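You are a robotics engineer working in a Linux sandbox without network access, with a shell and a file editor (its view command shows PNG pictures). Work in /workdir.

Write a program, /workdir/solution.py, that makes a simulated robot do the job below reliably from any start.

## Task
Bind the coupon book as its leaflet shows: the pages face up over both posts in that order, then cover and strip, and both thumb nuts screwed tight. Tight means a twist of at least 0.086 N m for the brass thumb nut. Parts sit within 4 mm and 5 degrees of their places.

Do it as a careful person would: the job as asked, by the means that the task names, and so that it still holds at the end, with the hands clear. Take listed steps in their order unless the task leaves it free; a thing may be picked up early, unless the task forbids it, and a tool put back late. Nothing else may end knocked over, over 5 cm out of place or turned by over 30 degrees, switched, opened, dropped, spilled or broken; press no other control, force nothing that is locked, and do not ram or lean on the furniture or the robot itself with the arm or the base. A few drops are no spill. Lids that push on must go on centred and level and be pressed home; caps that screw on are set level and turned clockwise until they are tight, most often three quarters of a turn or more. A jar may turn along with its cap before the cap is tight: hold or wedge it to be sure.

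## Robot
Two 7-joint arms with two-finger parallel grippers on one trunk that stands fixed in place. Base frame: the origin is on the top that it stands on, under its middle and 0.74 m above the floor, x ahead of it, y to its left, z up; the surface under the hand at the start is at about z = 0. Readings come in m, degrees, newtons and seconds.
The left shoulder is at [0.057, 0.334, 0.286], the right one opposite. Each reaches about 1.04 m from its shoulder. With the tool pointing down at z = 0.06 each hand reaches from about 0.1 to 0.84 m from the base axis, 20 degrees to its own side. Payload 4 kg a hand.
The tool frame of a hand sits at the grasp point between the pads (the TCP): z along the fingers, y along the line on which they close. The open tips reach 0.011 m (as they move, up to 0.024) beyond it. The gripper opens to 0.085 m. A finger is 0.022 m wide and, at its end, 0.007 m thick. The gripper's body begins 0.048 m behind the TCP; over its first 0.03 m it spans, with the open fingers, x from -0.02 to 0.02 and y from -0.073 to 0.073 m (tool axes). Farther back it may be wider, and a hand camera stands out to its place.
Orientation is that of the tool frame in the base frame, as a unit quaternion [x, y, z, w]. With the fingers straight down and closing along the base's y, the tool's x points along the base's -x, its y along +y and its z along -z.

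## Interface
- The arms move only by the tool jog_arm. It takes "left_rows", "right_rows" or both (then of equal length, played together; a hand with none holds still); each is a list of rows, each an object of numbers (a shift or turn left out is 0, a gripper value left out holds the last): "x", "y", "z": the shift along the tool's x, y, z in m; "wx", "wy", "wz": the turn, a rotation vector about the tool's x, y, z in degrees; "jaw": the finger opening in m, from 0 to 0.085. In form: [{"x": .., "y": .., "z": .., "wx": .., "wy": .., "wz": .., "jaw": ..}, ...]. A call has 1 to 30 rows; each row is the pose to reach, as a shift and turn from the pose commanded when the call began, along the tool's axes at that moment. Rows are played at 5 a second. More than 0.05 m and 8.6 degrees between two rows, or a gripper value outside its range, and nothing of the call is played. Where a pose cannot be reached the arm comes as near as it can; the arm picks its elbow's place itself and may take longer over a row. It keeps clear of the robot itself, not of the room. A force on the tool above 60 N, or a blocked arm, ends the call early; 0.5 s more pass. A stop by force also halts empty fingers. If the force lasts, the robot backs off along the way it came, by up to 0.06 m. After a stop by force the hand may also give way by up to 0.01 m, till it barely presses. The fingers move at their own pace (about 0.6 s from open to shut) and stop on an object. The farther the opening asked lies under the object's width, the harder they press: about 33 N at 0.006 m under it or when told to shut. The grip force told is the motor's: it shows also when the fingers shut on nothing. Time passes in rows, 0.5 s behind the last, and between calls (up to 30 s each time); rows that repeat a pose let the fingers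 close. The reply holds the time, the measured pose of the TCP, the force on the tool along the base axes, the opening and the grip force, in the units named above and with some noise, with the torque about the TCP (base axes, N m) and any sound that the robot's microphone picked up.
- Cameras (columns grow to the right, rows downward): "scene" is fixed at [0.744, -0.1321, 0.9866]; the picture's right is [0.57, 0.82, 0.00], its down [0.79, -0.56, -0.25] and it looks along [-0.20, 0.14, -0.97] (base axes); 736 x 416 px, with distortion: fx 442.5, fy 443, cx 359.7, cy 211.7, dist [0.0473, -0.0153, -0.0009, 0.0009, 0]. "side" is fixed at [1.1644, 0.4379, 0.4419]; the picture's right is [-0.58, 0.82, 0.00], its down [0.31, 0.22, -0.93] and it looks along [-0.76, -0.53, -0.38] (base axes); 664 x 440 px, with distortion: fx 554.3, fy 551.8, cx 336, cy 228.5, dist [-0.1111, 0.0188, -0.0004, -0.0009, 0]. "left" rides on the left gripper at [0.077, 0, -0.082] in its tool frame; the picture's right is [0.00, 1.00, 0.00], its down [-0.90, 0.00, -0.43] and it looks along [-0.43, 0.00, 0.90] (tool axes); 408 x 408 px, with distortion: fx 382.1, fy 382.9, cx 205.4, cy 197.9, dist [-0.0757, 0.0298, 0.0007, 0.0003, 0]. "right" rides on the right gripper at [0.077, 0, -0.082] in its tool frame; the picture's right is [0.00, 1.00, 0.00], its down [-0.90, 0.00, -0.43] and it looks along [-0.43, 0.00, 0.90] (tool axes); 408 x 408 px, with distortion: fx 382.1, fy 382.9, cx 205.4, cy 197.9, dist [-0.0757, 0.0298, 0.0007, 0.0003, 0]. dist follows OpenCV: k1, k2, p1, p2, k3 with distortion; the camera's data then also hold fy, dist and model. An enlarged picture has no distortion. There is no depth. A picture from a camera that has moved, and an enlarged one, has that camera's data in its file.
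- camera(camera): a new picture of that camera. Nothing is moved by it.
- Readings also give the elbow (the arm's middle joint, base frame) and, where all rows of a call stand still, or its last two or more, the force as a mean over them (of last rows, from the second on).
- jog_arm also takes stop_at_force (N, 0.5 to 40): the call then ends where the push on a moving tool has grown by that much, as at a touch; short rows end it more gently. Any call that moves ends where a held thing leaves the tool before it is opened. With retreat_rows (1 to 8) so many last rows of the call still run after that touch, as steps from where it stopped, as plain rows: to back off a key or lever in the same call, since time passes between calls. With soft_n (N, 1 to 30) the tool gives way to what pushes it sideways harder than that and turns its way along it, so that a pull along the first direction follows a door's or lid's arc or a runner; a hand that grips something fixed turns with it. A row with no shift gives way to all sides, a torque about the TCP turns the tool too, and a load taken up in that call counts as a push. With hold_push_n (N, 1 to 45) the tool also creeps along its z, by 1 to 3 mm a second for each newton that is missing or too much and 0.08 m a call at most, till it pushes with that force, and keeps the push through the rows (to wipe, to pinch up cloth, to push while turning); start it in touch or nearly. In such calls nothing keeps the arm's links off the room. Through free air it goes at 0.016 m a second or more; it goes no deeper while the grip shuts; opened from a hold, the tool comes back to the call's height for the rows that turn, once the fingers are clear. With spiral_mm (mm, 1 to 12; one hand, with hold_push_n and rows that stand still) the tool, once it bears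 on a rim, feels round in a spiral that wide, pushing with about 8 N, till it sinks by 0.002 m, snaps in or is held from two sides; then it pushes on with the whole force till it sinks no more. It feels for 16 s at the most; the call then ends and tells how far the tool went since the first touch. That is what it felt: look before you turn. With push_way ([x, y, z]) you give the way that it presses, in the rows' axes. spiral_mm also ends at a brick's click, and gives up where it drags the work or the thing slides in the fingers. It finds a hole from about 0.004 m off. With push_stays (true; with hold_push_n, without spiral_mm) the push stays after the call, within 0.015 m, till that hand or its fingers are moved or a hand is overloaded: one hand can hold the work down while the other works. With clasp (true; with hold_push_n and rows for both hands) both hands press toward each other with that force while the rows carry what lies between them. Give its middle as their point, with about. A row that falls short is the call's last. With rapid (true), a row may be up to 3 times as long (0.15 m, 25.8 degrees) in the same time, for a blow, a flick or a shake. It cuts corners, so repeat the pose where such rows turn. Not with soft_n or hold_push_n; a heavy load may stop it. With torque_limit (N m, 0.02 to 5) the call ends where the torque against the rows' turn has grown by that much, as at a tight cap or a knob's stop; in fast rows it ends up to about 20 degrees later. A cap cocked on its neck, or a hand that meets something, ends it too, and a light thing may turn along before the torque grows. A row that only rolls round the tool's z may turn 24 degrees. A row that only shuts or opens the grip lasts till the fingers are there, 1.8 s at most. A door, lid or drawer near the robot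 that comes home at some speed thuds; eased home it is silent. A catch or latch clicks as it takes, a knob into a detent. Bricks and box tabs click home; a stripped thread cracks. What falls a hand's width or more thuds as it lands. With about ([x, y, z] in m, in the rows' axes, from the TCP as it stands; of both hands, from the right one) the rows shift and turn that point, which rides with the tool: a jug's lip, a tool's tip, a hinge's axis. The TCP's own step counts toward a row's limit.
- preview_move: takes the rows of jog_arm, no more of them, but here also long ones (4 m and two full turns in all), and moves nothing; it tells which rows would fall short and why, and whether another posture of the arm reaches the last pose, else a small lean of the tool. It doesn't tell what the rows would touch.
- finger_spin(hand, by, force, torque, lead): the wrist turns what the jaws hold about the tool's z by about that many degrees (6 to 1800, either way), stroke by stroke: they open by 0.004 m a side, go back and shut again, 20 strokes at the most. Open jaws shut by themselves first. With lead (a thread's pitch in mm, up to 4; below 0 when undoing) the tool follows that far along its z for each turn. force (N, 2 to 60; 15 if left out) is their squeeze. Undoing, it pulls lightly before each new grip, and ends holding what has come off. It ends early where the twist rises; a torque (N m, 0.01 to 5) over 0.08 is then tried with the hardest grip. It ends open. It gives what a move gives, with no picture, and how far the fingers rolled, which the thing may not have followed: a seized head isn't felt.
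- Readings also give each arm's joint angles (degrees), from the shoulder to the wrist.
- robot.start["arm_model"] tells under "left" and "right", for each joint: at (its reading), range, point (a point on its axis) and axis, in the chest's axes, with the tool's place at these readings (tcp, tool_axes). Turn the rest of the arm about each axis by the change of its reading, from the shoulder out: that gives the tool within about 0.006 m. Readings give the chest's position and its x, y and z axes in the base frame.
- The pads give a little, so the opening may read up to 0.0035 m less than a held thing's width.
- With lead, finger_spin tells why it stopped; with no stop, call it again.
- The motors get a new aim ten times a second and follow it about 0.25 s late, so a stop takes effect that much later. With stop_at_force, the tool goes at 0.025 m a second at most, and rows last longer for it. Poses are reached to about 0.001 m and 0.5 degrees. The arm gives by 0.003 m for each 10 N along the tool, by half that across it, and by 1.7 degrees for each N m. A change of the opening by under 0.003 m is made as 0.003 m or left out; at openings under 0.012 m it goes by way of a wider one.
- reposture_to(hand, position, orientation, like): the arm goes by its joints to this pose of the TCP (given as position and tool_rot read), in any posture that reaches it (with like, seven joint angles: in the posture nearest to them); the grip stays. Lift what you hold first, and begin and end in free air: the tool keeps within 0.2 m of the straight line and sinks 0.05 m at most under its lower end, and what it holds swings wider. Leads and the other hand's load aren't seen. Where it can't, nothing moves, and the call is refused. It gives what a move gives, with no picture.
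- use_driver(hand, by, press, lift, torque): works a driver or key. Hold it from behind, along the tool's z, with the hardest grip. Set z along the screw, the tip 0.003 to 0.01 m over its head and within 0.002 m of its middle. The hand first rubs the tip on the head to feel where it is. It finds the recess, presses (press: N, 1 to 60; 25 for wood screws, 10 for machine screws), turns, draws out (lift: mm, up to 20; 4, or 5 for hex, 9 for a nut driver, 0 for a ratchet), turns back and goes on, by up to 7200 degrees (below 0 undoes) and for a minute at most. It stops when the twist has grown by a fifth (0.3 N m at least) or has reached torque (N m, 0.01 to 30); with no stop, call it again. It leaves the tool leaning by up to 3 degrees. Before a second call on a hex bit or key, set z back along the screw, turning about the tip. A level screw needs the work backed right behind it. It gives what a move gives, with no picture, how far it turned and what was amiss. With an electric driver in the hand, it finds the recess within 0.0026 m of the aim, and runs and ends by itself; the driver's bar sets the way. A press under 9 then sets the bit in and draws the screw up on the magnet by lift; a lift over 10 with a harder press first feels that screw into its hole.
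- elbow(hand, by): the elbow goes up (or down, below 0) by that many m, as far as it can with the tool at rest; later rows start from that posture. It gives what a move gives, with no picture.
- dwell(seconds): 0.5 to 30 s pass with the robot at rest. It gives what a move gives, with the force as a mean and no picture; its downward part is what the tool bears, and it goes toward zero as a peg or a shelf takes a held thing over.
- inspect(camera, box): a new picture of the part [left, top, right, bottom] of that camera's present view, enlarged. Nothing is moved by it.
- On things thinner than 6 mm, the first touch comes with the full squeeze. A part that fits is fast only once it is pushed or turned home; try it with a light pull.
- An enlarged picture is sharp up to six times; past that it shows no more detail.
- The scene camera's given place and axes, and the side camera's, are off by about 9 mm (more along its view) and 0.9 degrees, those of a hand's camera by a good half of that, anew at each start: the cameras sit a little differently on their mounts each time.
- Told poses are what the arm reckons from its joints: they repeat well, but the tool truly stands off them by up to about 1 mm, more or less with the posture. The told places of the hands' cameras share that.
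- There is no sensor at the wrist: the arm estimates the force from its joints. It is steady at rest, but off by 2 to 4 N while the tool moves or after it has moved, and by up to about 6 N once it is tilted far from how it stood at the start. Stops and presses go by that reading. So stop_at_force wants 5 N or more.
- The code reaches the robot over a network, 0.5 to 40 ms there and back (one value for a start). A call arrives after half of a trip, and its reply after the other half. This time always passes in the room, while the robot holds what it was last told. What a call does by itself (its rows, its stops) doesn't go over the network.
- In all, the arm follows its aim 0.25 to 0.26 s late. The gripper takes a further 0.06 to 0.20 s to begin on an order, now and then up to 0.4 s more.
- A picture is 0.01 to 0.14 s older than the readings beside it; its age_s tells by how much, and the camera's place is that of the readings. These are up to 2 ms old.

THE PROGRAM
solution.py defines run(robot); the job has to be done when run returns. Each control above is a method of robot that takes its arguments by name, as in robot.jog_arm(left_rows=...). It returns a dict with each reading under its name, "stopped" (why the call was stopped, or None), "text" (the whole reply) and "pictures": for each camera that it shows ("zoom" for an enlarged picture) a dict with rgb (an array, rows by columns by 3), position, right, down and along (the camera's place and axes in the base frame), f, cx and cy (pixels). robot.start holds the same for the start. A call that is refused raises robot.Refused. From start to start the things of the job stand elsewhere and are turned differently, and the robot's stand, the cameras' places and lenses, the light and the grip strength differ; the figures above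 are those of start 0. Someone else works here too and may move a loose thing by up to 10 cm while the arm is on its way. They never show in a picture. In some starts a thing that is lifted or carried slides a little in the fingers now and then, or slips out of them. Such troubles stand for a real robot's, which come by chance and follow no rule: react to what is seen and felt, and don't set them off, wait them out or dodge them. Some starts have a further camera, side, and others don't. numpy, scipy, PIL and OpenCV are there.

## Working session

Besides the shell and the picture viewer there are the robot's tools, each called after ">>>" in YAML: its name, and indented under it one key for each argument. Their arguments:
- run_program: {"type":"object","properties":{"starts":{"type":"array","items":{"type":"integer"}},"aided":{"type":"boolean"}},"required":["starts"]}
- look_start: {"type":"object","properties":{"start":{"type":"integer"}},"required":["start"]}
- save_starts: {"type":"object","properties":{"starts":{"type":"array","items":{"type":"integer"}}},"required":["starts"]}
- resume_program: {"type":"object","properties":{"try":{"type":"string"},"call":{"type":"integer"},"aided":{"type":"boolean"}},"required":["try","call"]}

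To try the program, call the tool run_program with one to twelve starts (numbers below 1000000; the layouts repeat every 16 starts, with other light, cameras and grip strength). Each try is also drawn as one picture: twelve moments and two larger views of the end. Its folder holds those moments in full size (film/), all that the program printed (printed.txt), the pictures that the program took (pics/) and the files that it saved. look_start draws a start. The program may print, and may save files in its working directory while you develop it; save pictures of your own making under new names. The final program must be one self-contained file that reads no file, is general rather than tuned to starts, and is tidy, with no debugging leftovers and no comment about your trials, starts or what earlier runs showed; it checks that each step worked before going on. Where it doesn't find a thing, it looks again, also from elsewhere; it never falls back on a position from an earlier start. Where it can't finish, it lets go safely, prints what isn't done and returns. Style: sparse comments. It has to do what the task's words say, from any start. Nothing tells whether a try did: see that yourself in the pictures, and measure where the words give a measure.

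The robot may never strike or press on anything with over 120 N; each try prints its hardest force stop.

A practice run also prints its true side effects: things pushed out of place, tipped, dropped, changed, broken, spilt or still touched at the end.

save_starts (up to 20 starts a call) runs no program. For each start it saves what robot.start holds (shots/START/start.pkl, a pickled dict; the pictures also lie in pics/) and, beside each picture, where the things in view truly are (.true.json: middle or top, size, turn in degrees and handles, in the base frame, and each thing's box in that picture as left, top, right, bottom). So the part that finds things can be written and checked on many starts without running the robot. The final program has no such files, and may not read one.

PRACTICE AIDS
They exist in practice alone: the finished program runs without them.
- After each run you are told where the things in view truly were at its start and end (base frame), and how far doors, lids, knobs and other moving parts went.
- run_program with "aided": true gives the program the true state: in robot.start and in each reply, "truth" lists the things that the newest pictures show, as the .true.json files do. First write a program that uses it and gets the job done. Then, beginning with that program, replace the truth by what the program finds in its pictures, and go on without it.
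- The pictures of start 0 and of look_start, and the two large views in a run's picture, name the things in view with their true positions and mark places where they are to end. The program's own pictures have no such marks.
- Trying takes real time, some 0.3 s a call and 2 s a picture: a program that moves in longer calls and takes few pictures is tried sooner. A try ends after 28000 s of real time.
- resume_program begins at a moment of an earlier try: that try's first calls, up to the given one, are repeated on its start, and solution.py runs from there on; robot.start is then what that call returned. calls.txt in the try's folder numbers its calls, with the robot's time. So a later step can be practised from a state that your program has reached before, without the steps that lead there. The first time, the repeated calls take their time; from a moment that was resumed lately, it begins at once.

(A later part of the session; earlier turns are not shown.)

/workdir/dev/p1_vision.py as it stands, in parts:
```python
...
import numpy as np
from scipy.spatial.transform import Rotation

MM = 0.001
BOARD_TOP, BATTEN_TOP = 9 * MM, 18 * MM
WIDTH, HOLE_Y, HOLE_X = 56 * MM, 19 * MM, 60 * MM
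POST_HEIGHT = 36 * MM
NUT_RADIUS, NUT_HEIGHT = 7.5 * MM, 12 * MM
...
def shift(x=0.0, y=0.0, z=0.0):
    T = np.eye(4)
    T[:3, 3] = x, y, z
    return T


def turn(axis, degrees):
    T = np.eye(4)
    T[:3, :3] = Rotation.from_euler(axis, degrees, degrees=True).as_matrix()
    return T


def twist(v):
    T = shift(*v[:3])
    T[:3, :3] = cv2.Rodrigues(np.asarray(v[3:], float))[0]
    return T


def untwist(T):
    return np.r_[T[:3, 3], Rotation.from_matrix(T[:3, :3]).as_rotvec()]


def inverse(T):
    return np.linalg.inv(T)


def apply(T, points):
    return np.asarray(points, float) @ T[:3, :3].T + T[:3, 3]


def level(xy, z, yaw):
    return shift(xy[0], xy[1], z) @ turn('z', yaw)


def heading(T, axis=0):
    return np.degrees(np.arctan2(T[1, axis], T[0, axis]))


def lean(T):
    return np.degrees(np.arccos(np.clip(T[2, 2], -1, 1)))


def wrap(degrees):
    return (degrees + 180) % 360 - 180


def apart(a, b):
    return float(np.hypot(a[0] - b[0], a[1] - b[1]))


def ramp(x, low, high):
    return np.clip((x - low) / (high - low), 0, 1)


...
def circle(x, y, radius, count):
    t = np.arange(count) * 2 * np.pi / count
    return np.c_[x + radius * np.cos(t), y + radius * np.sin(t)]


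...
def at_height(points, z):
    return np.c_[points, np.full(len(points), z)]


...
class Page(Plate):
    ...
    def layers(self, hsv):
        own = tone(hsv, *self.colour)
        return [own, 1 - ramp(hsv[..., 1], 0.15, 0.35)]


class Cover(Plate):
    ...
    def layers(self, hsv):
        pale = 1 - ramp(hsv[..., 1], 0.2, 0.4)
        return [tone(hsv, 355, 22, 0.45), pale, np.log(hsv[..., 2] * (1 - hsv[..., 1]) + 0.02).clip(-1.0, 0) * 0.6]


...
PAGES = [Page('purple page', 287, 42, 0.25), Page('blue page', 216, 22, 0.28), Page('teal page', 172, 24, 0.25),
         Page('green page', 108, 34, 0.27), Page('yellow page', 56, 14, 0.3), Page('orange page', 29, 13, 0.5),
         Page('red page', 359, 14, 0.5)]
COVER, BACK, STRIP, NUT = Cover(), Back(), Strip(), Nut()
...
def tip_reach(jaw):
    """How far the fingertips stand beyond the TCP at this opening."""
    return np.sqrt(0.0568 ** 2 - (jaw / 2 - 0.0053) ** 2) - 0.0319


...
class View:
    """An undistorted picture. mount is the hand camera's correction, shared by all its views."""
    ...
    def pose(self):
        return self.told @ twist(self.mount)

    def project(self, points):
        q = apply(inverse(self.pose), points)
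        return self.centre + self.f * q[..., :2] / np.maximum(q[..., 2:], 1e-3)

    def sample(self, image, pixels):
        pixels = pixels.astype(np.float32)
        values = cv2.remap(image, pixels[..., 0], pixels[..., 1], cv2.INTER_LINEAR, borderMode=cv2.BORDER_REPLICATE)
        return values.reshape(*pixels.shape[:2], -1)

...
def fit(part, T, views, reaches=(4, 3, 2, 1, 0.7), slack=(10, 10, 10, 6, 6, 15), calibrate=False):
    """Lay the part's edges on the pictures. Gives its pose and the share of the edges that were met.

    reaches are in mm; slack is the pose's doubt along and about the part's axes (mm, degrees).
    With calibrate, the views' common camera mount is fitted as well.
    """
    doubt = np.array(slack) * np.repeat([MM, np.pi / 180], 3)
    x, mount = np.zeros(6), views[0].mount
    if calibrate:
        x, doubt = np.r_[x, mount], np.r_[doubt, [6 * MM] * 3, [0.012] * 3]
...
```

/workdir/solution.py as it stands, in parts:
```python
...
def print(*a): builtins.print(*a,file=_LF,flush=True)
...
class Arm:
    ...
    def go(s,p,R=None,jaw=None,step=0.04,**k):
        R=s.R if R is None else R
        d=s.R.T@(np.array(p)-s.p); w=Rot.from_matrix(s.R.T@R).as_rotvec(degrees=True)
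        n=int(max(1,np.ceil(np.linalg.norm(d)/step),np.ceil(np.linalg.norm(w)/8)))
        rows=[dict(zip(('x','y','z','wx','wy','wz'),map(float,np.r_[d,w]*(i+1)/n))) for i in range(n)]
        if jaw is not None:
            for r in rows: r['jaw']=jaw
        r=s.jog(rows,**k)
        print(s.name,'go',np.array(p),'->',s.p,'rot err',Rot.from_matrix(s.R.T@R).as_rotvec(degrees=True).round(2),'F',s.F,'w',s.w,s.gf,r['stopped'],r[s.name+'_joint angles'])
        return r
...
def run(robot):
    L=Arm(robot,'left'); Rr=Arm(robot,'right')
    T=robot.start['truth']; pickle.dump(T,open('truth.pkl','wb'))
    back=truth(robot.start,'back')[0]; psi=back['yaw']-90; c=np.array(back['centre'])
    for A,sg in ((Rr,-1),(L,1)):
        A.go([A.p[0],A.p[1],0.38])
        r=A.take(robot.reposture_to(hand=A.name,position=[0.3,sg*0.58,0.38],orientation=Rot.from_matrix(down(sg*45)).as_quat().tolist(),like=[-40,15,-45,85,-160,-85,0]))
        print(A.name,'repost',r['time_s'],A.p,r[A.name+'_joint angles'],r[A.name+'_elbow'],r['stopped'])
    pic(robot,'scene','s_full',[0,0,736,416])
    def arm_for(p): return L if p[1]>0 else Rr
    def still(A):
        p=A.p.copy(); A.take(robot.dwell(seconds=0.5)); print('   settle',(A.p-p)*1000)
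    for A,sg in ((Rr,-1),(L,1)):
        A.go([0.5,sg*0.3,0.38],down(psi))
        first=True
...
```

```bash
cd /workdir; cat > dev/p2_hand.py <<'E'


# ---------------------------------------------------------------- moving

FLIP = turn('x', 180)
HIGH = 0.36


def upright(xy, z, yaw):
    """The tool pointing down, its camera standing out toward yaw."""
    return level(xy, z, yaw) @ FLIP


def raised(T, dz):
    return shift(z=dz) @ T


def fingertips(T, jaw):
    """The corners of both fingertips."""
    return apply(T, [[x, side * (jaw / 2 + y), tip_reach(jaw)] for x in (-11 * MM, 0, 11 * MM)
                     for y in (0, 7 * MM) for side in (-1, 1)])


class Hand:
    def __init__(self, robot, name):
        self.robot, self.name, self.side = robot, name, 1 if name == 'left' else -1
        self.shoulder = np.array([0.057, 0.334 * self.side])
        self.rest = upright((0.36, 0.47 * self.side), HIGH + 0.02, 180 + 20 * self.side)
        self.lens = robot.start['pictures'][name]
        self.mount, self.book, self.parked = np.zeros(6), None, False
        self.read(robot.start)
        self.aim = self.pose

    def read(self, reply):
        self.reply = reply
        self.pose = shift(*reply[self.name + '_position'])
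        self.pose[:3, :3] = Rotation.from_quat(reply[self.name + '_tool_rot']).as_matrix()
        self.jaw, self.squeeze = reply[self.name + '_grip_width'], reply[self.name + '_gripper_force']
        return reply

    def call(self, control, **arguments):
        """A control that leaves the tool where it pleases."""
        reply = self.read(getattr(self.robot, control)(hand=self.name, **arguments))
        self.aim = self.pose
        return reply

    def bearing(self, T):
        return np.degrees(np.arctan2(*(T[:2, 3] - self.shoulder)[::-1]))

    def roll(self, T):
        """The wrist's roll at this pose, counted so that it never passes the joint's end."""
        return (self.side * (self.bearing(T) + 90 - heading(T, 1)) + 150) % 360 - 150

    def strain(self, T):
        """How awkward the pose is: below 1 is easy."""
        reach = apart(T[:2, 3], self.shoulder)
        return abs(self.roll(T) - 15) / 170 + 3 * ramp(abs(self.roll(T) - 30), 150, 180) + 5 * ramp(reach, 0.68, 0.74)

    def way(self, start, goal, step):
        """Poses from start to goal, easing in and out."""
        spin = self.bearing(goal) - self.bearing(start) - self.side * (self.roll(goal) - self.roll(start))
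        if abs(wrap(spin)) < 3:
            spin = wrap(spin)
        tilt = untwist(inverse(turn('z', spin) @ start) @ goal)[3:]
        line = goal[:3, 3] - start[:3, 3]
        rows = max(np.linalg.norm(line) / step, (abs(spin) + np.degrees(np.linalg.norm(tilt))) / 8)
        sizes = np.r_[0.3, 0.7, np.ones(int(np.ceil(rows)) - 1), 0.6, 0.25] if rows > 1 else np.ones(1)
        poses = []
        for share in np.cumsum(sizes) / sizes.sum():
            T = turn('z', share * spin) @ start @ twist(np.r_[0, 0, 0, share * tilt])
            T[:3, 3] = start[:3, 3] + share * line
            poses.append(T)
        return poses

    def path(self, goals, step):
        poses = [self.aim]
        for goal in goals:
            poses += self.way(poses[-1], goal, step)
        return poses[1:]

    def rows(self, poses, jaw=None):
        rows = []
        for T in poses:
            v = untwist(inverse(self.aim) @ T)
            rows.append(dict(zip(('x', 'y', 'z', 'wx', 'wy', 'wz'), map(float, np.r_[v[:3], np.degrees(v[3:])]))))
            if jaw is not None:
                rows[-1]['jaw'] = float(jaw)
        return rows

    def move(self, *goals, jaw=None, step=40 * MM, **options):
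        """Go through the goals. False if the arm was stopped or fell short."""
        poses = self.path(goals, step)
        while poses:
            count = 1
            while count < min(30, len(poses)) and np.linalg.norm(untwist(inverse(self.aim) @ poses[count])[3:]) < 2.9:
                count += 1
            batch, poses = poses[:count], poses[count:]
            reply = self.read(self.robot.jog_arm(**{self.name + '_rows': self.rows(batch, jaw)}, **options))
            miss = untwist(inverse(self.pose) @ batch[-1])
            note('  move', self.name, batch[-1][:3, 3] * 1000, 'miss', miss[:3] * 1000, np.degrees(miss[3:]), 'F', reply[self.name + '_force'], 'jaw', self.jaw, self.squeeze, 'q', np.round(reply[self.name + '_joint angles']), reply['time_s'], reply['stopped'] or '')  # dev
            if reply['stopped'] or np.linalg.norm(miss[:3]) > 8 * MM or np.linalg.norm(miss[3:]) > 0.05:
                self.aim = self.pose
                return False
            self.aim = batch[-1]
        return True

    def reaches(self, *goals):
        poses = self.path(goals, 80 * MM)
        reply = self.robot.preview_move(**{self.name + '_rows': self.rows(poses[::-int(np.ceil(len(poses) / 30))][::-1])})
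        note('  preview', reply['text'])  # dev
        return 'fall short' not in reply['text']

    def feel(self, goal, force=6, step=3 * MM):
        """A slow move that ends at a touch. True if nothing was in the way."""
        return self.move(goal, step=step, stop_at_force=force)

    def wait(self, seconds=0.5):
        self.read(self.robot.dwell(seconds=seconds))

    def settle(self):
        """Take out what the last move fell short by. For free air only."""
        for _ in range(3):
            self.wait()
            goal, self.aim = self.aim, self.pose
            if np.linalg.norm(goal[:3, 3] - self.pose[:3, 3]) < 0.25 * MM:
                return
            self.move(goal)

    def grip(self, jaw):
        self.read(self.robot.jog_arm(**{self.name + '_rows': [{'jaw': float(jaw)}]}))
        note('  grip', jaw, '->', self.jaw, self.squeeze, self.reply[self.name + '_force'], self.reply['stopped'] or '')  # dev

    def holds(self, width):
        return self.squeeze > 5 and width - 3.5 * MM < self.jaw < width + 3 * MM

    def lift(self, z):
        if self.aim[2, 3] < z:
            self.move(raised(self.aim, z - self.aim[2, 3]), step=25 * MM)

    def look(self, point=None, size=None):
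        """A picture from the hand, enlarged to about size around point if that is given."""
        self.wait()
        height, width = self.lens['rgb'].shape[:2]
        box = [0, 0, width, height]
        if point is not None:
            camera = self.pose @ shift(0.077, 0, -0.082) @ turn('y', -25.5) @ turn('z', 90) @ twist(self.mount)
            box = zoom_box(self.lens, apply(inverse(camera), point), size)
        picture = self.robot.inspect(camera=self.name, box=box)['pictures']['zoom']
        keep_picture(self, picture)  # dev
        return View(picture, self.mount, self.pose, self.jaw)


def zoom_box(lens, point, size):
    """The picture's part that shows size around a point, which is given in the camera's frame."""
    height, width = lens['rgb'].shape[:2]
    half = min(max(lens['f'] * size / 2 / point[2], 36), height / 2)
    u = np.clip(lens['cx'] + lens['f'] * point[0] / point[2], half, width - half)
    v = np.clip(lens['cy'] + lens['f'] * point[1] / point[2], half, height - half)
    return [int(u - half), int(v - half), int(u + half), int(v + half)]
E
cat > dev/p3_task.py <<'E'


# ---------------------------------------------------------------- the job

CARRY = 0.085


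class Unfinished(Exception):
    pass


def agreed_mount(views, poses, height):
    """Set the views' mount so that the poses seen in each become one, at the given height."""
    relative = [inverse(view.pose) @ T for view, T in zip(views, poses)]
    centre = np.mean([T[:2, 3] for T in poses], axis=0)

    def place(x):
        return level(centre + x[6:8], height, heading(poses[0]) + np.degrees(x[8]))

    def misfit(x):
        errors = [untwist(inverse(place(x)) @ view.told @ twist(x[:6]) @ T) for view, T in zip(views, relative)]
        return np.r_[(np.array(errors) * [1, 1, 0.3, 0.02, 0.02, 0.05]).ravel() / (0.3 * MM),
                     x[:3] / (6 * MM), x[3:6] / 0.012]

    x = least_squares(misfit, np.zeros(9), loss='soft_l1', x_scale=0.001).x
    views[0].mount[:] = x[:6]
    return place(x)


def crossing(views, points):
    """Where the cameras' rays through these points come nearest to each other."""
    a, b = np.zeros((3, 3)), np.zeros(3)
    for view, point in zip(views, points):
        ray = point - view.pose[:3, 3]
        across = np.eye(3) - np.outer(ray, ray) / (ray @ ray)
        a, b = a + across, b + across @ point
    return np.linalg.solve(a + 0.001 * np.eye(3), b + 0.001 * np.mean(points, axis=0))


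def bore_shade(view, T):
    """How dark the middle of the nut's end that faces the camera is, against the ring around it."""
    end = np.sign(apply(inverse(T), view.pose[:3, 3])[2]) * NUT_HEIGHT / 2

    def ring(radius):
        return view.sample(view.rgb, view.project(apply(T, at_height(circle(0, 0, radius * MM, 24), end)))[None])[0, :, 0]

    return float(np.median(np.r_[ring(0.7), ring(1.5)] + 6) / np.percentile(np.r_[ring(4.0), ring(5.0)] + 6, 25))


class Binder:
    def __init__(self, robot):
        self.robot = robot
        self.hands = [Hand(robot, 'left'), Hand(robot, 'right')]
        self.book = None
        self.stack = BOARD_TOP + BACK.thick
        self.scene_error = np.zeros(2)
        self.scene_views, self.battens, self.loose, self.screwed = [], [], [], []

    # ---- getting about

    def unfold(self, hand):
        """Turn the wrist over, so that it can roll far both ways from how it works."""
        hand.lift(HIGH + 0.02)
        for goal in (hand.rest, shift(0.08, -0.06 * hand.side, 0.03) @ hand.rest, raised(hand.rest, 0.08)):
            try:
                hand.call('reposture_to', position=goal[:3, 3].tolist(), like=[-45, 15, -45, 85, -160, -85, -15],
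                          orientation=Rotation.from_matrix(goal[:3, :3]).as_quat().tolist())
            except self.robot.Refused:
                continue
            if hand.reply[hand.name + '_joint angles'][5] < 0:
                hand.parked = hand.move(hand.rest)
                return
        raise Unfinished(f'the {hand.name} arm could not take its working posture')

    def gate(self, z):
        """Over the book, where a hand can rise and sink clear of the leaflet."""
        return upright(apply(self.book, [-0.03, 0, 0]), z, heading(self.book))

    def park(self, hand):
        if not hand.parked:
            hand.lift(CARRY)
            hand.move(self.gate(0.2), self.gate(HIGH - 0.03), hand.rest, jaw=0.085, step=48 * MM)
            hand.parked = True

    def travel(self, hand, goal, jaw=None):
        """Bring the hand to goal over the top of everything on the board."""
        for other in self.hands:
            if other is not hand:
                self.park(other)
        if hand.parked:
            hand.parked = False
            hand.move(self.gate(HIGH - 0.03), self.gate(0.2), step=48 * MM)
        up = [raised(T, CARRY - T[2, 3]) for T in (hand.aim, goal) if T[2, 3] < CARRY - MM]
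        return hand.move(*up, goal, jaw=jaw, step=25 * MM if hand.squeeze > 5 else 40 * MM)

    def nearest_hand(self, T):
        return min(self.hands, key=lambda hand: apart(T[:2, 3], hand.shoulder) - 0.04 * (not hand.parked))

    def obstacles(self, beside):
        """Boxes that the hand keeps off, as (pose, half sizes)."""
        book = level(self.book[:2, 3], 0, heading(self.book))
        boxes = [(book @ shift(-0.03), (0.17, 0.4, BOARD_TOP)), (book, (0.079, 0.037, BOARD_TOP + 4 * MM)),
                 (book, (0.077, 0.029, self.stack)), (book @ shift(HOLE_X), (8 * MM, 0.027, 0.055)),
                 (book @ shift(0.15) @ turn('y', 27) @ shift(0.1, 0, 0.15), (0.1, 0.35, 0.16))]
        boxes += [(level(T[:2, 3], 0, heading(T)), (0.07, 0.028, BATTEN_TOP)) for T in self.battens]
        boxes += [(shift(*xy), (9 * MM, 9 * MM, BOARD_TOP + 15 * MM)) for xy in self.loose if apart(xy, beside) > 14 * MM]
        return boxes

    def clearance(self, T, jaws, beside):
        """The least distance between the hand at T and the things round the part at beside."""
        body = [[x, y, -0.048] for x in (-0.02, 0.02) for y in (-0.073, 0, 0.073)]
        body += [[x, y, -0.06] for x in (0.06, 0.1) for y in (-0.045, 0.045)]
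        body += [[*xy, z] for xy in circle(0, 0, 0.05, 8) for z in (-0.15, -0.23, -0.33)]
        body += [[x, y * (max(jaws) / 2 + 0.02), -0.01] for x in (-0.013, 0.013) for y in (-1, 1)]
        points = np.vstack([apply(T, body)] + [fingertips(T, jaw) for jaw in jaws])
        least = np.inf
        for box, half in self.obstacles(beside):
            out = abs(apply(inverse(box), points)) - half
            # Standing just above a box's top is no fault.
            out[:, 2] = np.where(out[:, 2] > 0, out[:, 2] + 6 * MM, out[:, 2])
            least = min(least, out.max(1).min())
        return least

    # ---- finding

    def scene(self, point=None, size=None):
        for hand in self.hands:
            self.park(hand)
        lens = self.robot.start['pictures']['scene']
        box = [0, 0, *lens['rgb'].shape[1::-1]]
        if point is not None:
            box = zoom_box(lens, apply(inverse(View(lens).pose), point), size)
        picture = self.robot.inspect(camera='scene', box=box)['pictures']['zoom']
        keep_picture(None, picture)  # dev
        view = View(picture)
        view.told = shift(*-self.scene_error) @ view.told
        return view

    def workspace(self, points):
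        """The board and the table round it, without the leaflet and the floor."""
        x, y, _ = np.moveaxis(apply(inverse(self.book), points), -1, 0)
        return (x > -0.235) & (x < 0.15) & (abs(y) < 0.55)

    def find_book(self):
        view = self.scene()
        for _, T in view.spot(BACK, (0.45, 0), 0.45, self.stack, count=3, cell=4 * MM):
            pages = [view.spot(page, T[:2, 3], 0.35, BATTEN_TOP, cell=4 * MM) for page in PAGES[:3]]
            if sum(found[0][1][:2, 0] @ T[:2, 0] for found in pages if found) < 0:
                T = T @ turn('z', 180)
            self.book = T
            if all(self.calibrate(hand) for hand in sorted(self.hands, key=lambda hand: hand.side)):
                self.scene_error = T[:2, 3] - self.book[:2, 3]
                view.told = shift(*-self.scene_error) @ view.told
                self.scene_views = [view]
                return
        raise Unfinished('the back with its posts was not found')

    def calibrate(self, hand):
        """Look at the back from several sides: this gives the camera's true place, and the posts'."""
        height = BOARD_TOP + BACK.thick / 2
        book, views, poses = self.book, [], []
        for x, y, z, roll in ((0, 0, 0.14, 0), (0, 0, 0.11, 80), (0, 0, 0.11, -80), (-0.01, 0.04, 0.11, 0),
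                              (0.008, 0, 0.07, 0)):
            goal = upright(apply(book, [x, y, 0]), z, heading(book))
            roll = np.clip(hand.roll(goal) + roll, -130, 170) - hand.roll(goal)
            self.travel(hand, goal @ turn('z', hand.side * roll), jaw=0.085)
            view = hand.look()
            for _, T in view.spot(BACK, book[:2, 3], 0.07, height):
                T = T @ turn('z', 180 * (T[:2, 0] @ book[:2, 0] < 0))
                T, met = fit(BACK, T, [view], reaches=(6, 5, 4, 3, 2, 1, 0.7))
                note('back view', T[:3, 3] * 1000, heading(T), lean(T), met)  # dev
                if met > 0.55:
                    views.append(view)
                    poses.append(T)
                    book = level(T[:2, 3], height, heading(T)) if len(views) == 1 else book
        if len(views) < 4:
            return False
        T = agreed_mount(views, poses, height)
        T, met = fit(BACK, T, views, reaches=(1.5, 1, 0.7, 0.7, 0.5), slack=(5, 5, 0.05, 0.1, 0.1, 5), calibrate=True)
        note('mount', hand.name, hand.mount[:3] * 1000, np.degrees(hand.mount[3:]), T[:3, 3] * 1000, heading(T), met)  # dev
        T, _ = fit(BACK, T, views[-1:], reaches=(1, 0.7, 0.5), slack=(2, 2, 1, 0.2, 0.2, 2))
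        note('book', T[:3, 3] * 1000, heading(T), lean(T))  # dev
        self.book = hand.book = level(T[:2, 3], T[2, 3], heading(T))
        return met > 0.55

    def candidates(self, part, fresh):
        """Where the scene camera sees something like the part, best first."""
        small = part in (STRIP, NUT)
        spots = [apply(self.book, [-0.04, y, 0]) for y in ((0, -0.3, 0.3) if small else (0,))]
        if fresh or len(self.scene_views) != len(spots):
            self.scene_views = [self.scene(spot, 0.42 if small else 1.0) for spot in spots]
        found = []
        for view, spot in zip(self.scene_views, spots):
            found += view.spot(part, spot, 0.26 if small else 0.5, 0.016, self.workspace, count=4,
                               cell=None if small else 4 * MM)
        places = []
        for score, T in sorted(found, key=lambda pair: -pair[0]):
            x, y, _ = apply(inverse(self.book), T[:3, 3])
            on_posts = small and abs(x - HOLE_X) < 0.022 and abs(y) < 0.035
            if not on_posts and all(apart(T[:2, 3], other[:2, 3]) > 16 * MM for other in places):
                places.append(T)
                note('candidate', part.name, round(score, 2), T[:3, 3] * 1000, heading(T))  # dev
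        return places

    def find(self, part, near=None):
        """The hand that is over the part, and the part's pose as that hand sees it."""
        measure = self.measure_small if part in (STRIP, NUT) else self.measure_sheet
        if near is not None:
            hand = self.nearest_hand(near)
            T = measure(hand, part, near, 0.08)
            if T is not None:
                return hand, T
        for fresh in (near is not None, True):
            places = self.candidates(part, fresh)
            if part in (STRIP, NUT):
                self.loose = [T[:2, 3] for T in (places if part is NUT else self.candidates(NUT, False))[:2]]
            for guess in places[:3 if fresh else 1]:
                hand = self.nearest_hand(guess)
                T = measure(hand, part, guess, 0.05)
                if T is not None:
                    return hand, T
        for y in (0, 0.13, -0.13, 0.26, -0.26, 0.39, -0.39):
            for x in (0.05, -0.05, -0.16):
                guess = self.book @ shift(x, y)
                hand = self.nearest_hand(guess)
                T = measure(hand, part, guess, 0.09)
                if T is not None:
                    return hand, T
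        raise Unfinished(f'the {part.name} was not found')

    def hover(self, hand, xy, z, yaw):
        """A pose above xy, drawn in to where the arm reaches."""
        out = np.asarray(xy[:2]) - hand.shoulder
        return upright(hand.shoulder + out * min(1, 0.7 / np.linalg.norm(out)), z, yaw)

    def fit_sheet(self, part, view, centre, span, height=BATTEN_TOP):
        best, most = None, 0.5
        for _, guess in view.spot(part, centre, span, height, self.workspace):
            for dz in (0, -9 * MM, 12 * MM):
                eye = view.pose[:3, 3]
                T = guess.copy()
                T[:3, 3] += (T[:3, 3] - eye) * dz / (height - eye[2])
                T, met = fit(part, T, [view], reaches=(5, 4, 3, 2, 1.5, 1, 0.7), slack=(10, 10, 10, 10, 10, 15))
                note('sheet', part.name, round(_, 2), T[:3, 3] * 1000, heading(T), lean(T), met)  # dev
                if met > most:
                    best, most = T, met
                if most > 0.75:
                    return best
        return best

    def measure_sheet(self, hand, part, guess, span):
        for _ in range(2):
            self.travel(hand, self.hover(hand, guess[:2, 3], 0.13, heading(guess)), jaw=0.085)
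            view = hand.look()
            T = self.fit_sheet(part, view, guess[:2, 3], 0.11)
            if T is None or apart(T[:2, 3], guess[:2, 3]) < 0.035:
                return T
            guess = T
        return T

    def measure_small(self, hand, part, guess, span):
        yaw = heading(self.book)
        self.travel(hand, self.hover(hand, guess[:2, 3], 0.12, yaw), jaw=0.085)
        seen = hand.look().spot(part, guess[:2, 3], span, 0.014, self.off_posts, count=3)
        note('small', part.name, [(round(s, 2), T[:2, 3] * 1000) for s, T in seen])  # dev
        if not seen:
            return None
        guess = max(seen, key=lambda pair: pair[0] - 3 * apart(pair[1][:2, 3], guess[:2, 3]))[1]
        views, centres = [], []
        for side in (-40, 40):
            view = self.look_from(hand, guess[:3, 3], yaw + side, 0.09 if part is STRIP else 0.06)
            for _, T in view.spot(part, guess[:2, 3], 0.015, guess[2, 3]):
                views.append(view)
                centres.append(T[:3, 3])
                spotted = T
        if len(views) < 2:
            return None
        centre = shift(*crossing(views, centres))
        if part is STRIP:
            starts = [centre @ turn('z', heading(spotted) + dyaw) @ turn('y', tip) for tip in range(0, 180, 30) for dyaw in (-7, 7)]
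        else:
            starts = [centre] + [centre @ turn('z', about) @ turn('y', 90) for about in range(0, 180, 30)]
        fits = [fit(part, T, views, reaches=(3, 3, 2.5, 2, 1.5, 1, 0.7), slack=(4, 4, 6, 12, 12, 12)) for T in starts]
        T, met = max(fits, key=lambda pair: pair[1])
        note('fit', part.name, centre[:3, 3] * 1000, T[:3, 3] * 1000, heading(T, 1), lean(T), np.array([m for _, m in fits]))  # dev
        if met < 0.4:
            return None
        T = T @ FLIP if T[2, 2] < 0 else T
        return T if part is STRIP else self.open_end_down(hand, T, views)

    def off_posts(self, points):
        x, y, _ = np.moveaxis(apply(inverse(self.book), points), -1, 0)
        return self.workspace(points) & ~((abs(x - HOLE_X + 0.01) < 0.03) & (abs(y) < 0.036))

    def look_from(self, hand, point, yaw, size):
        """A close picture of point, with the camera out toward yaw."""
        goal = upright(point, max(CARRY, point[2] + 0.05), yaw) @ shift(-0.01)
        self.travel(hand, self.hover(hand, goal[:2, 3], goal[2, 3], yaw))
        return hand.look(point, size)

    def open_end_down(self, hand, T, views):
        """Turn the nut's frame so that its bore lies on the -z side."""
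        if lean(T) < 45:
            shades = [bore_shade(view, T) for view in views]
            note('shade top', shades)  # dev
            return T @ FLIP if min(shades) < 0.5 else T
        ends = sorted((T, T @ FLIP), key=lambda end: hand.strain(upright(T[:2, 3], 0, heading(end, 2))))
        shades = []
        for end in ends:
            view = self.look_from(hand, T[:3, 3] + 0.02 * end[:3, 2], heading(end, 2), 0.08)
            shades.append(bore_shade(view, fit(NUT, end, [view], reaches=(1.5, 1, 0.7), slack=(1, 1, 1, 3, 3, 3))[0]))
            note('shade end', shades)  # dev
            if shades[-1] < 0.4:
                break
        return ends[int(np.argmin(shades))] @ FLIP

    # ---- picking up

    def grasps(self, part, T):
        """Tool poses for taking the part, each with the cost of not being the plain grasp."""
        if part is NUT and lean(T) < 20:
            tips = T[2, 3] - 3 * MM
            return [(upright(T[:2, 3], tips + tip_reach(0.015), yaw) @ shift(x * MM), abs(x) / 8)
                    for yaw in heading(self.book) + np.arange(0, 360, 15) for x in (0, -2, 2, -4, 4)]
        if part is NUT:
            yaws = [heading(T, 2)] if lean(T) < 160 else heading(self.book) + np.arange(0, 360, 30)
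            tips = T[2, 3] - 5 * MM
            return [(upright(T[:2, 3], tips + tip_reach(0.015), yaw) @ shift(x * MM), abs(x - 5) / 8)
                    for yaw in yaws for x in (5, 3, 1, -1)]
        reach = tip_reach(WIDTH)
        if part is STRIP and lean(T) < 15:
            return [(T @ turn('z', yaw) @ FLIP @ shift(x * MM, 0, 2.5 * MM - reach), abs(x) / 8)
                    for yaw in (0, 180) for x in (0, -3, 3, -6, 6)]
        if part is STRIP:
            yaws = [yaw for yaw in heading(T, 1) + np.array([-90, 90])
                    if lean(T) > 75 or abs(wrap(yaw - heading(T, 2))) < 90]
            return [(upright(T[:2, 3], T[2, 3] - 4.5 * MM + reach, yaw) @ shift(x * MM), abs(x - 3) / 8)
                    for yaw in yaws for x in (3, 0, 6, -3, -6)]
        return [(T @ FLIP @ shift(x * MM, 0, part.thick / 2 + depth * MM - reach), abs(x - 8) / 30 + (5.5 - depth) / 4)
                for x in (8, 18, 28, -2) for depth in (5.5, 2.5, 0)]

    def pick(self, hand, part, T, attempt=0):
        """Take the part and lift it. Gives its pose in the tool's frame, or None."""
        width = 2 * NUT_RADIUS if part is NUT else WIDTH
        opening = width + 11 * MM

        def cost(option):
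            G, extra = option
            room = self.clearance(G, (width, opening), T[:2, 3])
            return hand.strain(G) + extra + 2 * ramp(-room, -4 * MM, 0) + 6 * ramp(-room, -1 * MM, 4 * MM)

        options = sorted(self.grasps(part, T), key=cost)
        G = options[attempt % 3 if attempt % 3 < len(options) and cost(options[attempt % 3]) < cost(options[0]) + 1 else 0][0]
        note('grasp', part.name, G[:3, 3] * 1000, heading(G), lean(G @ FLIP), 'room', self.clearance(G, (width, opening), T[:2, 3]) * 1000, 'roll', hand.roll(G))  # dev
        back_off = (22 if part in (STRIP, NUT) else 14) * MM
        if not self.travel(hand, G @ shift(z=-back_off), jaw=opening):
            return None
        hand.settle()
        # The open fingers are shorter: go as deep as they will be when shut, to feel the ground.
        growth = tip_reach(width) - tip_reach(opening)
        if hand.feel(G @ shift(z=growth)):
            hand.move(G)
        else:
            short = -apply(inverse(G), hand.pose[:3, 3])[2] + growth + 0.2 * MM
            tips = apply(inverse(G), T[:3, 3])[2] - tip_reach(width) + short
            note('touched early', short * 1000, tips * 1000)  # dev
            if tips > (0.3 * MM if part not in (STRIP, NUT) else 0):
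                hand.move(G @ shift(z=-back_off - 10 * MM))
                return None
            hand.move(G @ shift(z=-short))
        hand.grip(width - (4 if part is NUT else 2.5) * MM)
        if not hand.holds(width):
            self.let_go(hand, opening)
            return None
        held = inverse(hand.pose) @ T
        held[1, 3] = 0
        hand.move(raised(hand.aim, 15 * MM), step=8 * MM)
        return held if hand.holds(width) else None

    def let_go(self, hand, opening):
        hand.grip(opening)
        hand.move(hand.aim @ shift(z=-25 * MM), step=12 * MM)

    def held_pose(self, hand, part, held):
        """Look how the part lies in the fingers now. Gives its pose, or None."""
        guess = hand.pose @ held
        small = part in (STRIP, NUT)
        view = hand.look(guess[:3, 3], 0.075 if part is STRIP else 0.05) if small else hand.look()
        slack = (3, 1, 1.5, 3, 3, 3) if small else (6, 2, 6, 3, 8, 3)
        best, most = None, 0.45
        for x, z, tip in [(0, 0, 0)] + [(x, z, tip) for tip in (0, -12, 12) for x in (0, -4, 4, -9, 9) for z in (0, 3, -3)]:
            start = hand.pose @ shift(x * MM, 0, z * MM) @ shift(*held[:3, 3]) @ turn('y', tip) @ shift(*-held[:3, 3]) @ held
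            T, met = fit(part, start, [view], reaches=(3, 2, 1.5, 1, 0.7, 0.5), slack=slack)
            if met > most:
                best, most = T, met
            if most > 0.7:
                break
        note('held', part.name, None if best is None else ((inverse(hand.pose) @ best)[:3, 3] * 1000, lean(best)), most, (x, z, tip), 'was', held[:3, 3] * 1000)  # dev
        return best

    def lay_down(self, hand, part, held, tip=0.0):
        """Put the held part on a free spot of the board, the hand tipped back so far. Gives the spot."""
        width = 2 * NUT_RADIUS if part is NUT else WIDTH
        small = part in (STRIP, NUT)
        spots = [(x, y) for x in (-0.13, -0.11, -0.15) for y in (0, 0.03, -0.03)] if small else []
        spots += [(x, hand.side * y) for x in (-0.08, 0.0) for y in (-0.31, 0.31)]
        options = []
        for x, y in spots:
            spot = apply(self.book, [x, y, 0])
            room = min([apart(spot, xy) for xy in self.loose if apart(xy, hand.pose[:2, 3]) > 20 * MM] + [0.06])
            for yaw in heading(self.book) + (np.arange(0, 360, 30) if tip else np.zeros(1)):
                G = upright(spot, 0, yaw) @ turn('y', -tip)
                G = shift(*(spot - apply(G, held[:3, 3]))[:2]) @ G
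                G = raised(G, BOARD_TOP + 2 * MM - fingertips(G, width)[:, 2].min())
                room_hand = self.clearance(G, (width, width + 11 * MM), hand.pose[:2, 3])
                options.append((hand.strain(G) + 8 * ramp(-room_hand, -7 * MM, 0) + 4 * ramp(-room, -0.06, -0.03), G, spot))
        options.sort(key=lambda option: option[0])
        for _, G, spot in options[:16]:
            over = upright(G[:2, 3], CARRY, heading(G, 1) + 90)
            above = raised(G, 35 * MM)
            note('lay', _, G[:3, 3] * 1000, heading(over), hand.roll(G))  # dev
            if not self.travel(hand, over):
                if not hand.holds(width):
                    break
                continue
            if not hand.reaches(raised(G, 60 * MM), G):
                continue
            if hand.move(raised(G, 60 * MM), above, raised(G, 12 * MM), step=25 * MM):
                hand.feel(raised(G, -6 * MM), 5, 2 * MM)
                hand.move(raised(hand.aim, 0.4 * MM))
                hand.grip(width + 8 * MM)
                hand.move(hand.aim @ shift(z=-25 * MM), raised(G, 70 * MM), over, step=25 * MM)
                return shift(*spot)
            hand.move(raised(G, 70 * MM), over)
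            if not hand.holds(width):
                break
        if hand.holds(width):
            if tip:
                return self.lay_down(hand, part, held)
            raise Unfinished(f'no place was found to put the {part.name} down')
        return shift(*hand.pose[:3, 3])

    # ---- binding

    def align(self, hand, part, held, seat):
        """Bring the held part over its seat, just above the posts' tips. Gives its pose in the tool's frame."""
        width = 2 * NUT_RADIUS if part is NUT else WIDTH
        tops = hand.book[2, 3] - BACK.thick / 2 + POST_HEIGHT

        def over(gap):
            T = level(seat, tops + part.thick / 2 + gap, heading(hand.book))
            if part is STRIP and (T @ inverse(held))[:2, 0] @ T[:2, 0] < 0:
                T = T @ turn('z', 180)
            G = T @ inverse(held)
            if part is NUT:
                G = shift(*seat[:2]) @ turn('z', heading(hand.book) - 90 - heading(G, 1)) @ shift(*-seat[:2]) @ G
            return G

        if not self.travel(hand, over(12 * MM)):
            return None
        for _ in range(4):
            T = self.held_pose(hand, part, held) if hand.holds(width) else None
            if T is None:
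                return None
            before, held = held, inverse(hand.pose) @ T
            change = untwist(inverse(before) @ held)
            if np.linalg.norm(change[:3]) < 2.5 * MM and np.linalg.norm(change[3:5]) < 0.05:
                break
            if lean(held @ FLIP) > 25 or not hand.move(over(12 * MM)):
                return None
        if not hand.move(over(2.5 * MM)):
            return None
        hand.settle()
        return held

    def thread(self, hand, part, held):
        """Lower the held plate over both posts and let go. False if it is not over them."""
        width = WIDTH
        seat = apply(hand.book, [HOLE_X if part is STRIP else 0, 0, 0])
        for _ in range(3):
            now = self.align(hand, part, held, seat)
            if now is None:
                return False
            held, start = now, hand.aim
            bottom = (start @ held)[2, 3] - part.thick / 2
            drop = min(bottom - 0.3 * MM, fingertips(start, width)[:, 2].min() - 1.5 * MM) - self.stack
            hand.feel(raised(start, -drop), 8, 2 * MM)
            T = self.held_pose(hand, part, held) if hand.holds(width) else None
            if T is None:
                return False
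            sunk = BOARD_TOP + POST_HEIGHT - apply(T, part.holes)[:, 2].max() + part.thick / 2
            note('sunk', sunk * 1000, 'drop', drop * 1000, 'holes', apply(inverse(hand.book), apply(T, part.holes))[:, :2].ravel() * 1000)  # dev
            if sunk > 3 * MM:
                self.let_go(hand, width + 10 * MM)
                return True
            held = inverse(hand.pose) @ T
            hand.move(raised(start, 10 * MM), step=8 * MM)
        return False

    def seated(self, hand, part):
        """Look at the plate on the posts, and press it down if it hangs."""
        seat = hand.book @ shift(HOLE_X if part is STRIP else 0)
        seat[2, 3] = self.stack + part.thick / 2
        for _ in range(3):
            self.travel(hand, upright(seat[:2, 3], CARRY, heading(seat)), jaw=0.085)
            view = hand.look(seat[:3, 3], 0.09) if part is STRIP else hand.look()
            fits = [fit(part, raised(seat, dz * MM), [view], reaches=(2.5, 2, 1.5, 1, 0.7, 0.5), slack=(3, 3, 5, 5, 5, 3))
                    for dz in (0, 4, 8)]
            T, met = max(fits, key=lambda pair: pair[1])
            off = apply(inverse(seat), apply(T, part.holes)) - part.holes
            note('seated', part.name, off.ravel() * 1000, heading(inverse(seat) @ T), lean(T), np.array([m for _, m in fits]))  # dev
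            if met < 0.4 or abs(off[:, :2]).max() > 2.5 * MM or not shows(part, view, T):
                return False
            if off[:, 2].max() < 1.8 * MM and lean(T) < 3:
                return True
            spot = apply(hand.book, [HOLE_X - (0 if part is STRIP else 0.016), 0, 0])
            press = upright(spot, self.stack + part.thick + tip_reach(0), heading(seat))
            self.travel(hand, raised(press, 25 * MM), jaw=0.0)
            hand.feel(raised(press, -2 * MM), 8)
            hand.move(raised(press, 25 * MM))
        return False

    def fetch(self, part, near, attempt):
        """Pick the part up lying level, standing it up first if need be. Gives (hand, held, place)."""
        for turns in range(5):
            hand, T = self.find(part, near)
            near = T
            if part not in (STRIP, NUT) and abs(T[2, 3] - BATTEN_TOP - part.thick / 2) < 2 * MM and lean(T) < 2:
                if all(apart(T[:2, 3], other[:2, 3]) > 0.04 for other in self.battens):
                    self.battens.append(T)
            held = self.pick(hand, part, T, attempt + turns * 0)
            if held is None or part not in (STRIP, NUT) or lean(T) < (20 if part is NUT else 15):
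                return hand, held, T
            near = self.lay_down(hand, part, held, float(np.clip(lean(T) - (28 if part is NUT else 40), 0, 62)))
        return hand, None, near

    def bind(self, part):
        near = None
        for attempt in range(8):
            hand, held, near = self.fetch(part, near, attempt)
            if held is None:
                continue
            threaded = self.thread(hand, part, held)
            if not threaded and hand.holds(WIDTH):
                hand.lift(CARRY)
                near = self.lay_down(hand, part, held)
                continue
            near = level(hand.pose[:2, 3], 0, heading(self.book))
            if self.seated(hand, part):
                self.stack += part.thick
                return
        raise Unfinished(f'the {part.name} would not go over the posts')

    def screw(self, post):
        near = None
        for attempt in range(8):
            hand, held, near = self.fetch(NUT, near, attempt)
            if held is None:
                continue
            seat = apply(hand.book, BACK.holes[post])
            held = self.align(hand, NUT, held, seat)
            hand.feel(raised(hand.aim, -10 * MM), 6, 1 * MM)
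            note('nut bottom', (hand.pose @ held)[:3, 3] * 1000 - [0, 0, 6], hand.reply['text'])  # dev
            hand.look(seat + [0, 0, 0.04], 0.05)
            r = hand.call('finger_spin', by=1800, force=15, torque=0.12, lead=0.8)
            note(r['text'])  # dev
            hand.look(seat + [0, 0, 0.04], 0.05)
            self.let_go(hand, 0.03)
            return

    def run(self):
        for hand in self.hands:
            self.unfold(hand)
        self.find_book()
        for part in PAGES + [COVER, STRIP]:
            self.bind(part)
        for post in (0, 1):
            self.screw(post)
        for hand in self.hands:
            self.park(hand)


def shows(part, view, T):
    """Whether the part's colour is seen where it is thought to lie."""
    if part is STRIP:
        points = [[0, y * MM, part.thick / 2] for y in range(-12, 13, 3)]
    elif part is COVER:
        points = at_height(circle(11 * MM, 0, 5 * MM, 12), part.thick / 2)
    else:
        points = [[x * MM, y * MM, part.thick / 2] for x in (40, 44, 48, -45) for y in (-10, 0, 10)]
    hsv = cv2.cvtColor(view.sample(view.rgb, view.project(apply(T, points))[None]) / 255, cv2.COLOR_RGB2HSV)
    return np.median(part.layers(hsv)[0]) > 0.25


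def run(robot):
    binder = Binder(robot)
    try:
        binder.run()
    except Unfinished as trouble:
        print('Not done:', trouble)
E
sed -i 's/^from scipy.spatial.transform import Rotation/from scipy.optimize import least_squares\nfrom scipy.spatial.transform import Rotation/' dev/p1_vision.py
cat > dev/p9_dev.py <<'E'


import pickle as _pk
np.set_printoptions(precision=2, suppress=True, linewidth=250)
_LOG = open('log.txt', 'w'); _N = [0]
def note(*a):
    print(*[round(float(x), 3) if isinstance(x, (float, np.floating)) else x for x in a], file=_LOG, flush=True)
def keep_picture(hand, picture):
    _N[0] += 1
    note('  picture', _N[0])
    _pk.dump(dict({k: v for k, v in picture.items() if k != 'rgb'}, hand=hand and (hand.name, hand.mount.copy(), hand.pose, hand.jaw)), open(f'v{_N[0]:03d}.pkl', 'wb'))
    cv2.imwrite(f'v{_N[0]:03d}.png', picture['rgb'][:, :, ::-1])
E
cat > dev/build.sh <<'E'
#!/bin/bash
# build.sh dev [extra] | final
cd /workdir
if [ "$1" = final ]; then cat dev/p1_vision.py dev/p2_hand.py dev/p3_task.py | grep -v '# dev$' > solution.py
else cat dev/p1_vision.py dev/p2_hand.py dev/p3_task.py dev/p9_dev.py $2 > solution.py; fi
python3 -c "import ast;ast.parse(open('solution.py').read())" && wc -l solution.py
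E
chmod +x dev/build.sh; dev/build.sh dev
```

```text
1172 solution.py
```

>>> run_program:
  starts: [9]

```text
start 9: the program ran to its end; ended at 306 s after 212 calls; force stops 0; side effects: none; picture: runs/006_start9/film.png
truly, at the start (base frame, m): purple coupon page middle [0.389, 0.225, 0.019], turned 88.0 degrees; blue coupon page middle [0.555, -0.12, 0.019], turned 93.0 degrees; teal coupon page middle [0.556, 0.32, 0.019], turned 92.0 degrees; green coupon page middle [0.388, -0.025, 0.019], turned 87.0 degrees; yellow coupon page middle [0.556, 0.225, 0.019], turned 87.0 degrees; orange coupon page middle [0.388, -0.12, 0.019], turned 92.0 degrees; red coupon page middle [0.389, 0.32, 0.019], turned 93.0 degrees; cream heart cover middle [0.552, -0.025, 0.02], turned 92.0 degrees; walnut binding strip middle [0.56, 0.159, 0.013], turned -25.0 degrees; brass thumb nut middle [0.573, 0.108, 0.015], turned 1.0 degrees; brass thumb nut middle [0.532, 0.054, 0.015], turned -99.0 degrees; coupon book leaflet middle [0.156, 0.03, 0.133], turned 90.0 degrees; coupon book back middle [0.44, 0.1, 0.027], turned 90.0 degrees; coupon book board middle [0.47, 0.1, 0.009], turned 90.0 degrees
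truly, at the end (base frame, m): purple coupon page middle [0.444, 0.416, 0.01], turned 91.0 degrees; blue coupon page middle [0.555, -0.12, 0.019], turned 93.0 degrees; teal coupon page middle [0.556, 0.32, 0.019], turned 92.0 degrees; green coupon page middle [0.389, -0.025, 0.019], turned 87.0 degrees; yellow coupon page middle [0.556, 0.225, 0.019], turned 87.0 degrees; orange coupon page middle [0.388, -0.12, 0.019], turned 92.0 degrees; red coupon page middle [0.389, 0.32, 0.019], turned 93.0 degrees; cream heart cover middle [0.552, -0.025, 0.02], turned 92.0 degrees; walnut binding strip middle [0.56, 0.159, 0.013], turned -25.0 degrees; brass thumb nut middle [0.573, 0.108, 0.015], turned 1.0 degrees; brass thumb nut middle [0.532, 0.054, 0.015], turned -99.0 degrees; coupon book back middle [0.44, 0.099, 0.027], turned 90.0 degrees; coupon book board middle [0.47, 0.1, 0.009], turned 90.0 degrees; wood type leaflet middle [0.3, 0.519, -0.202], turned 0.0 degrees
Not done: the purple page would not go over the posts
```

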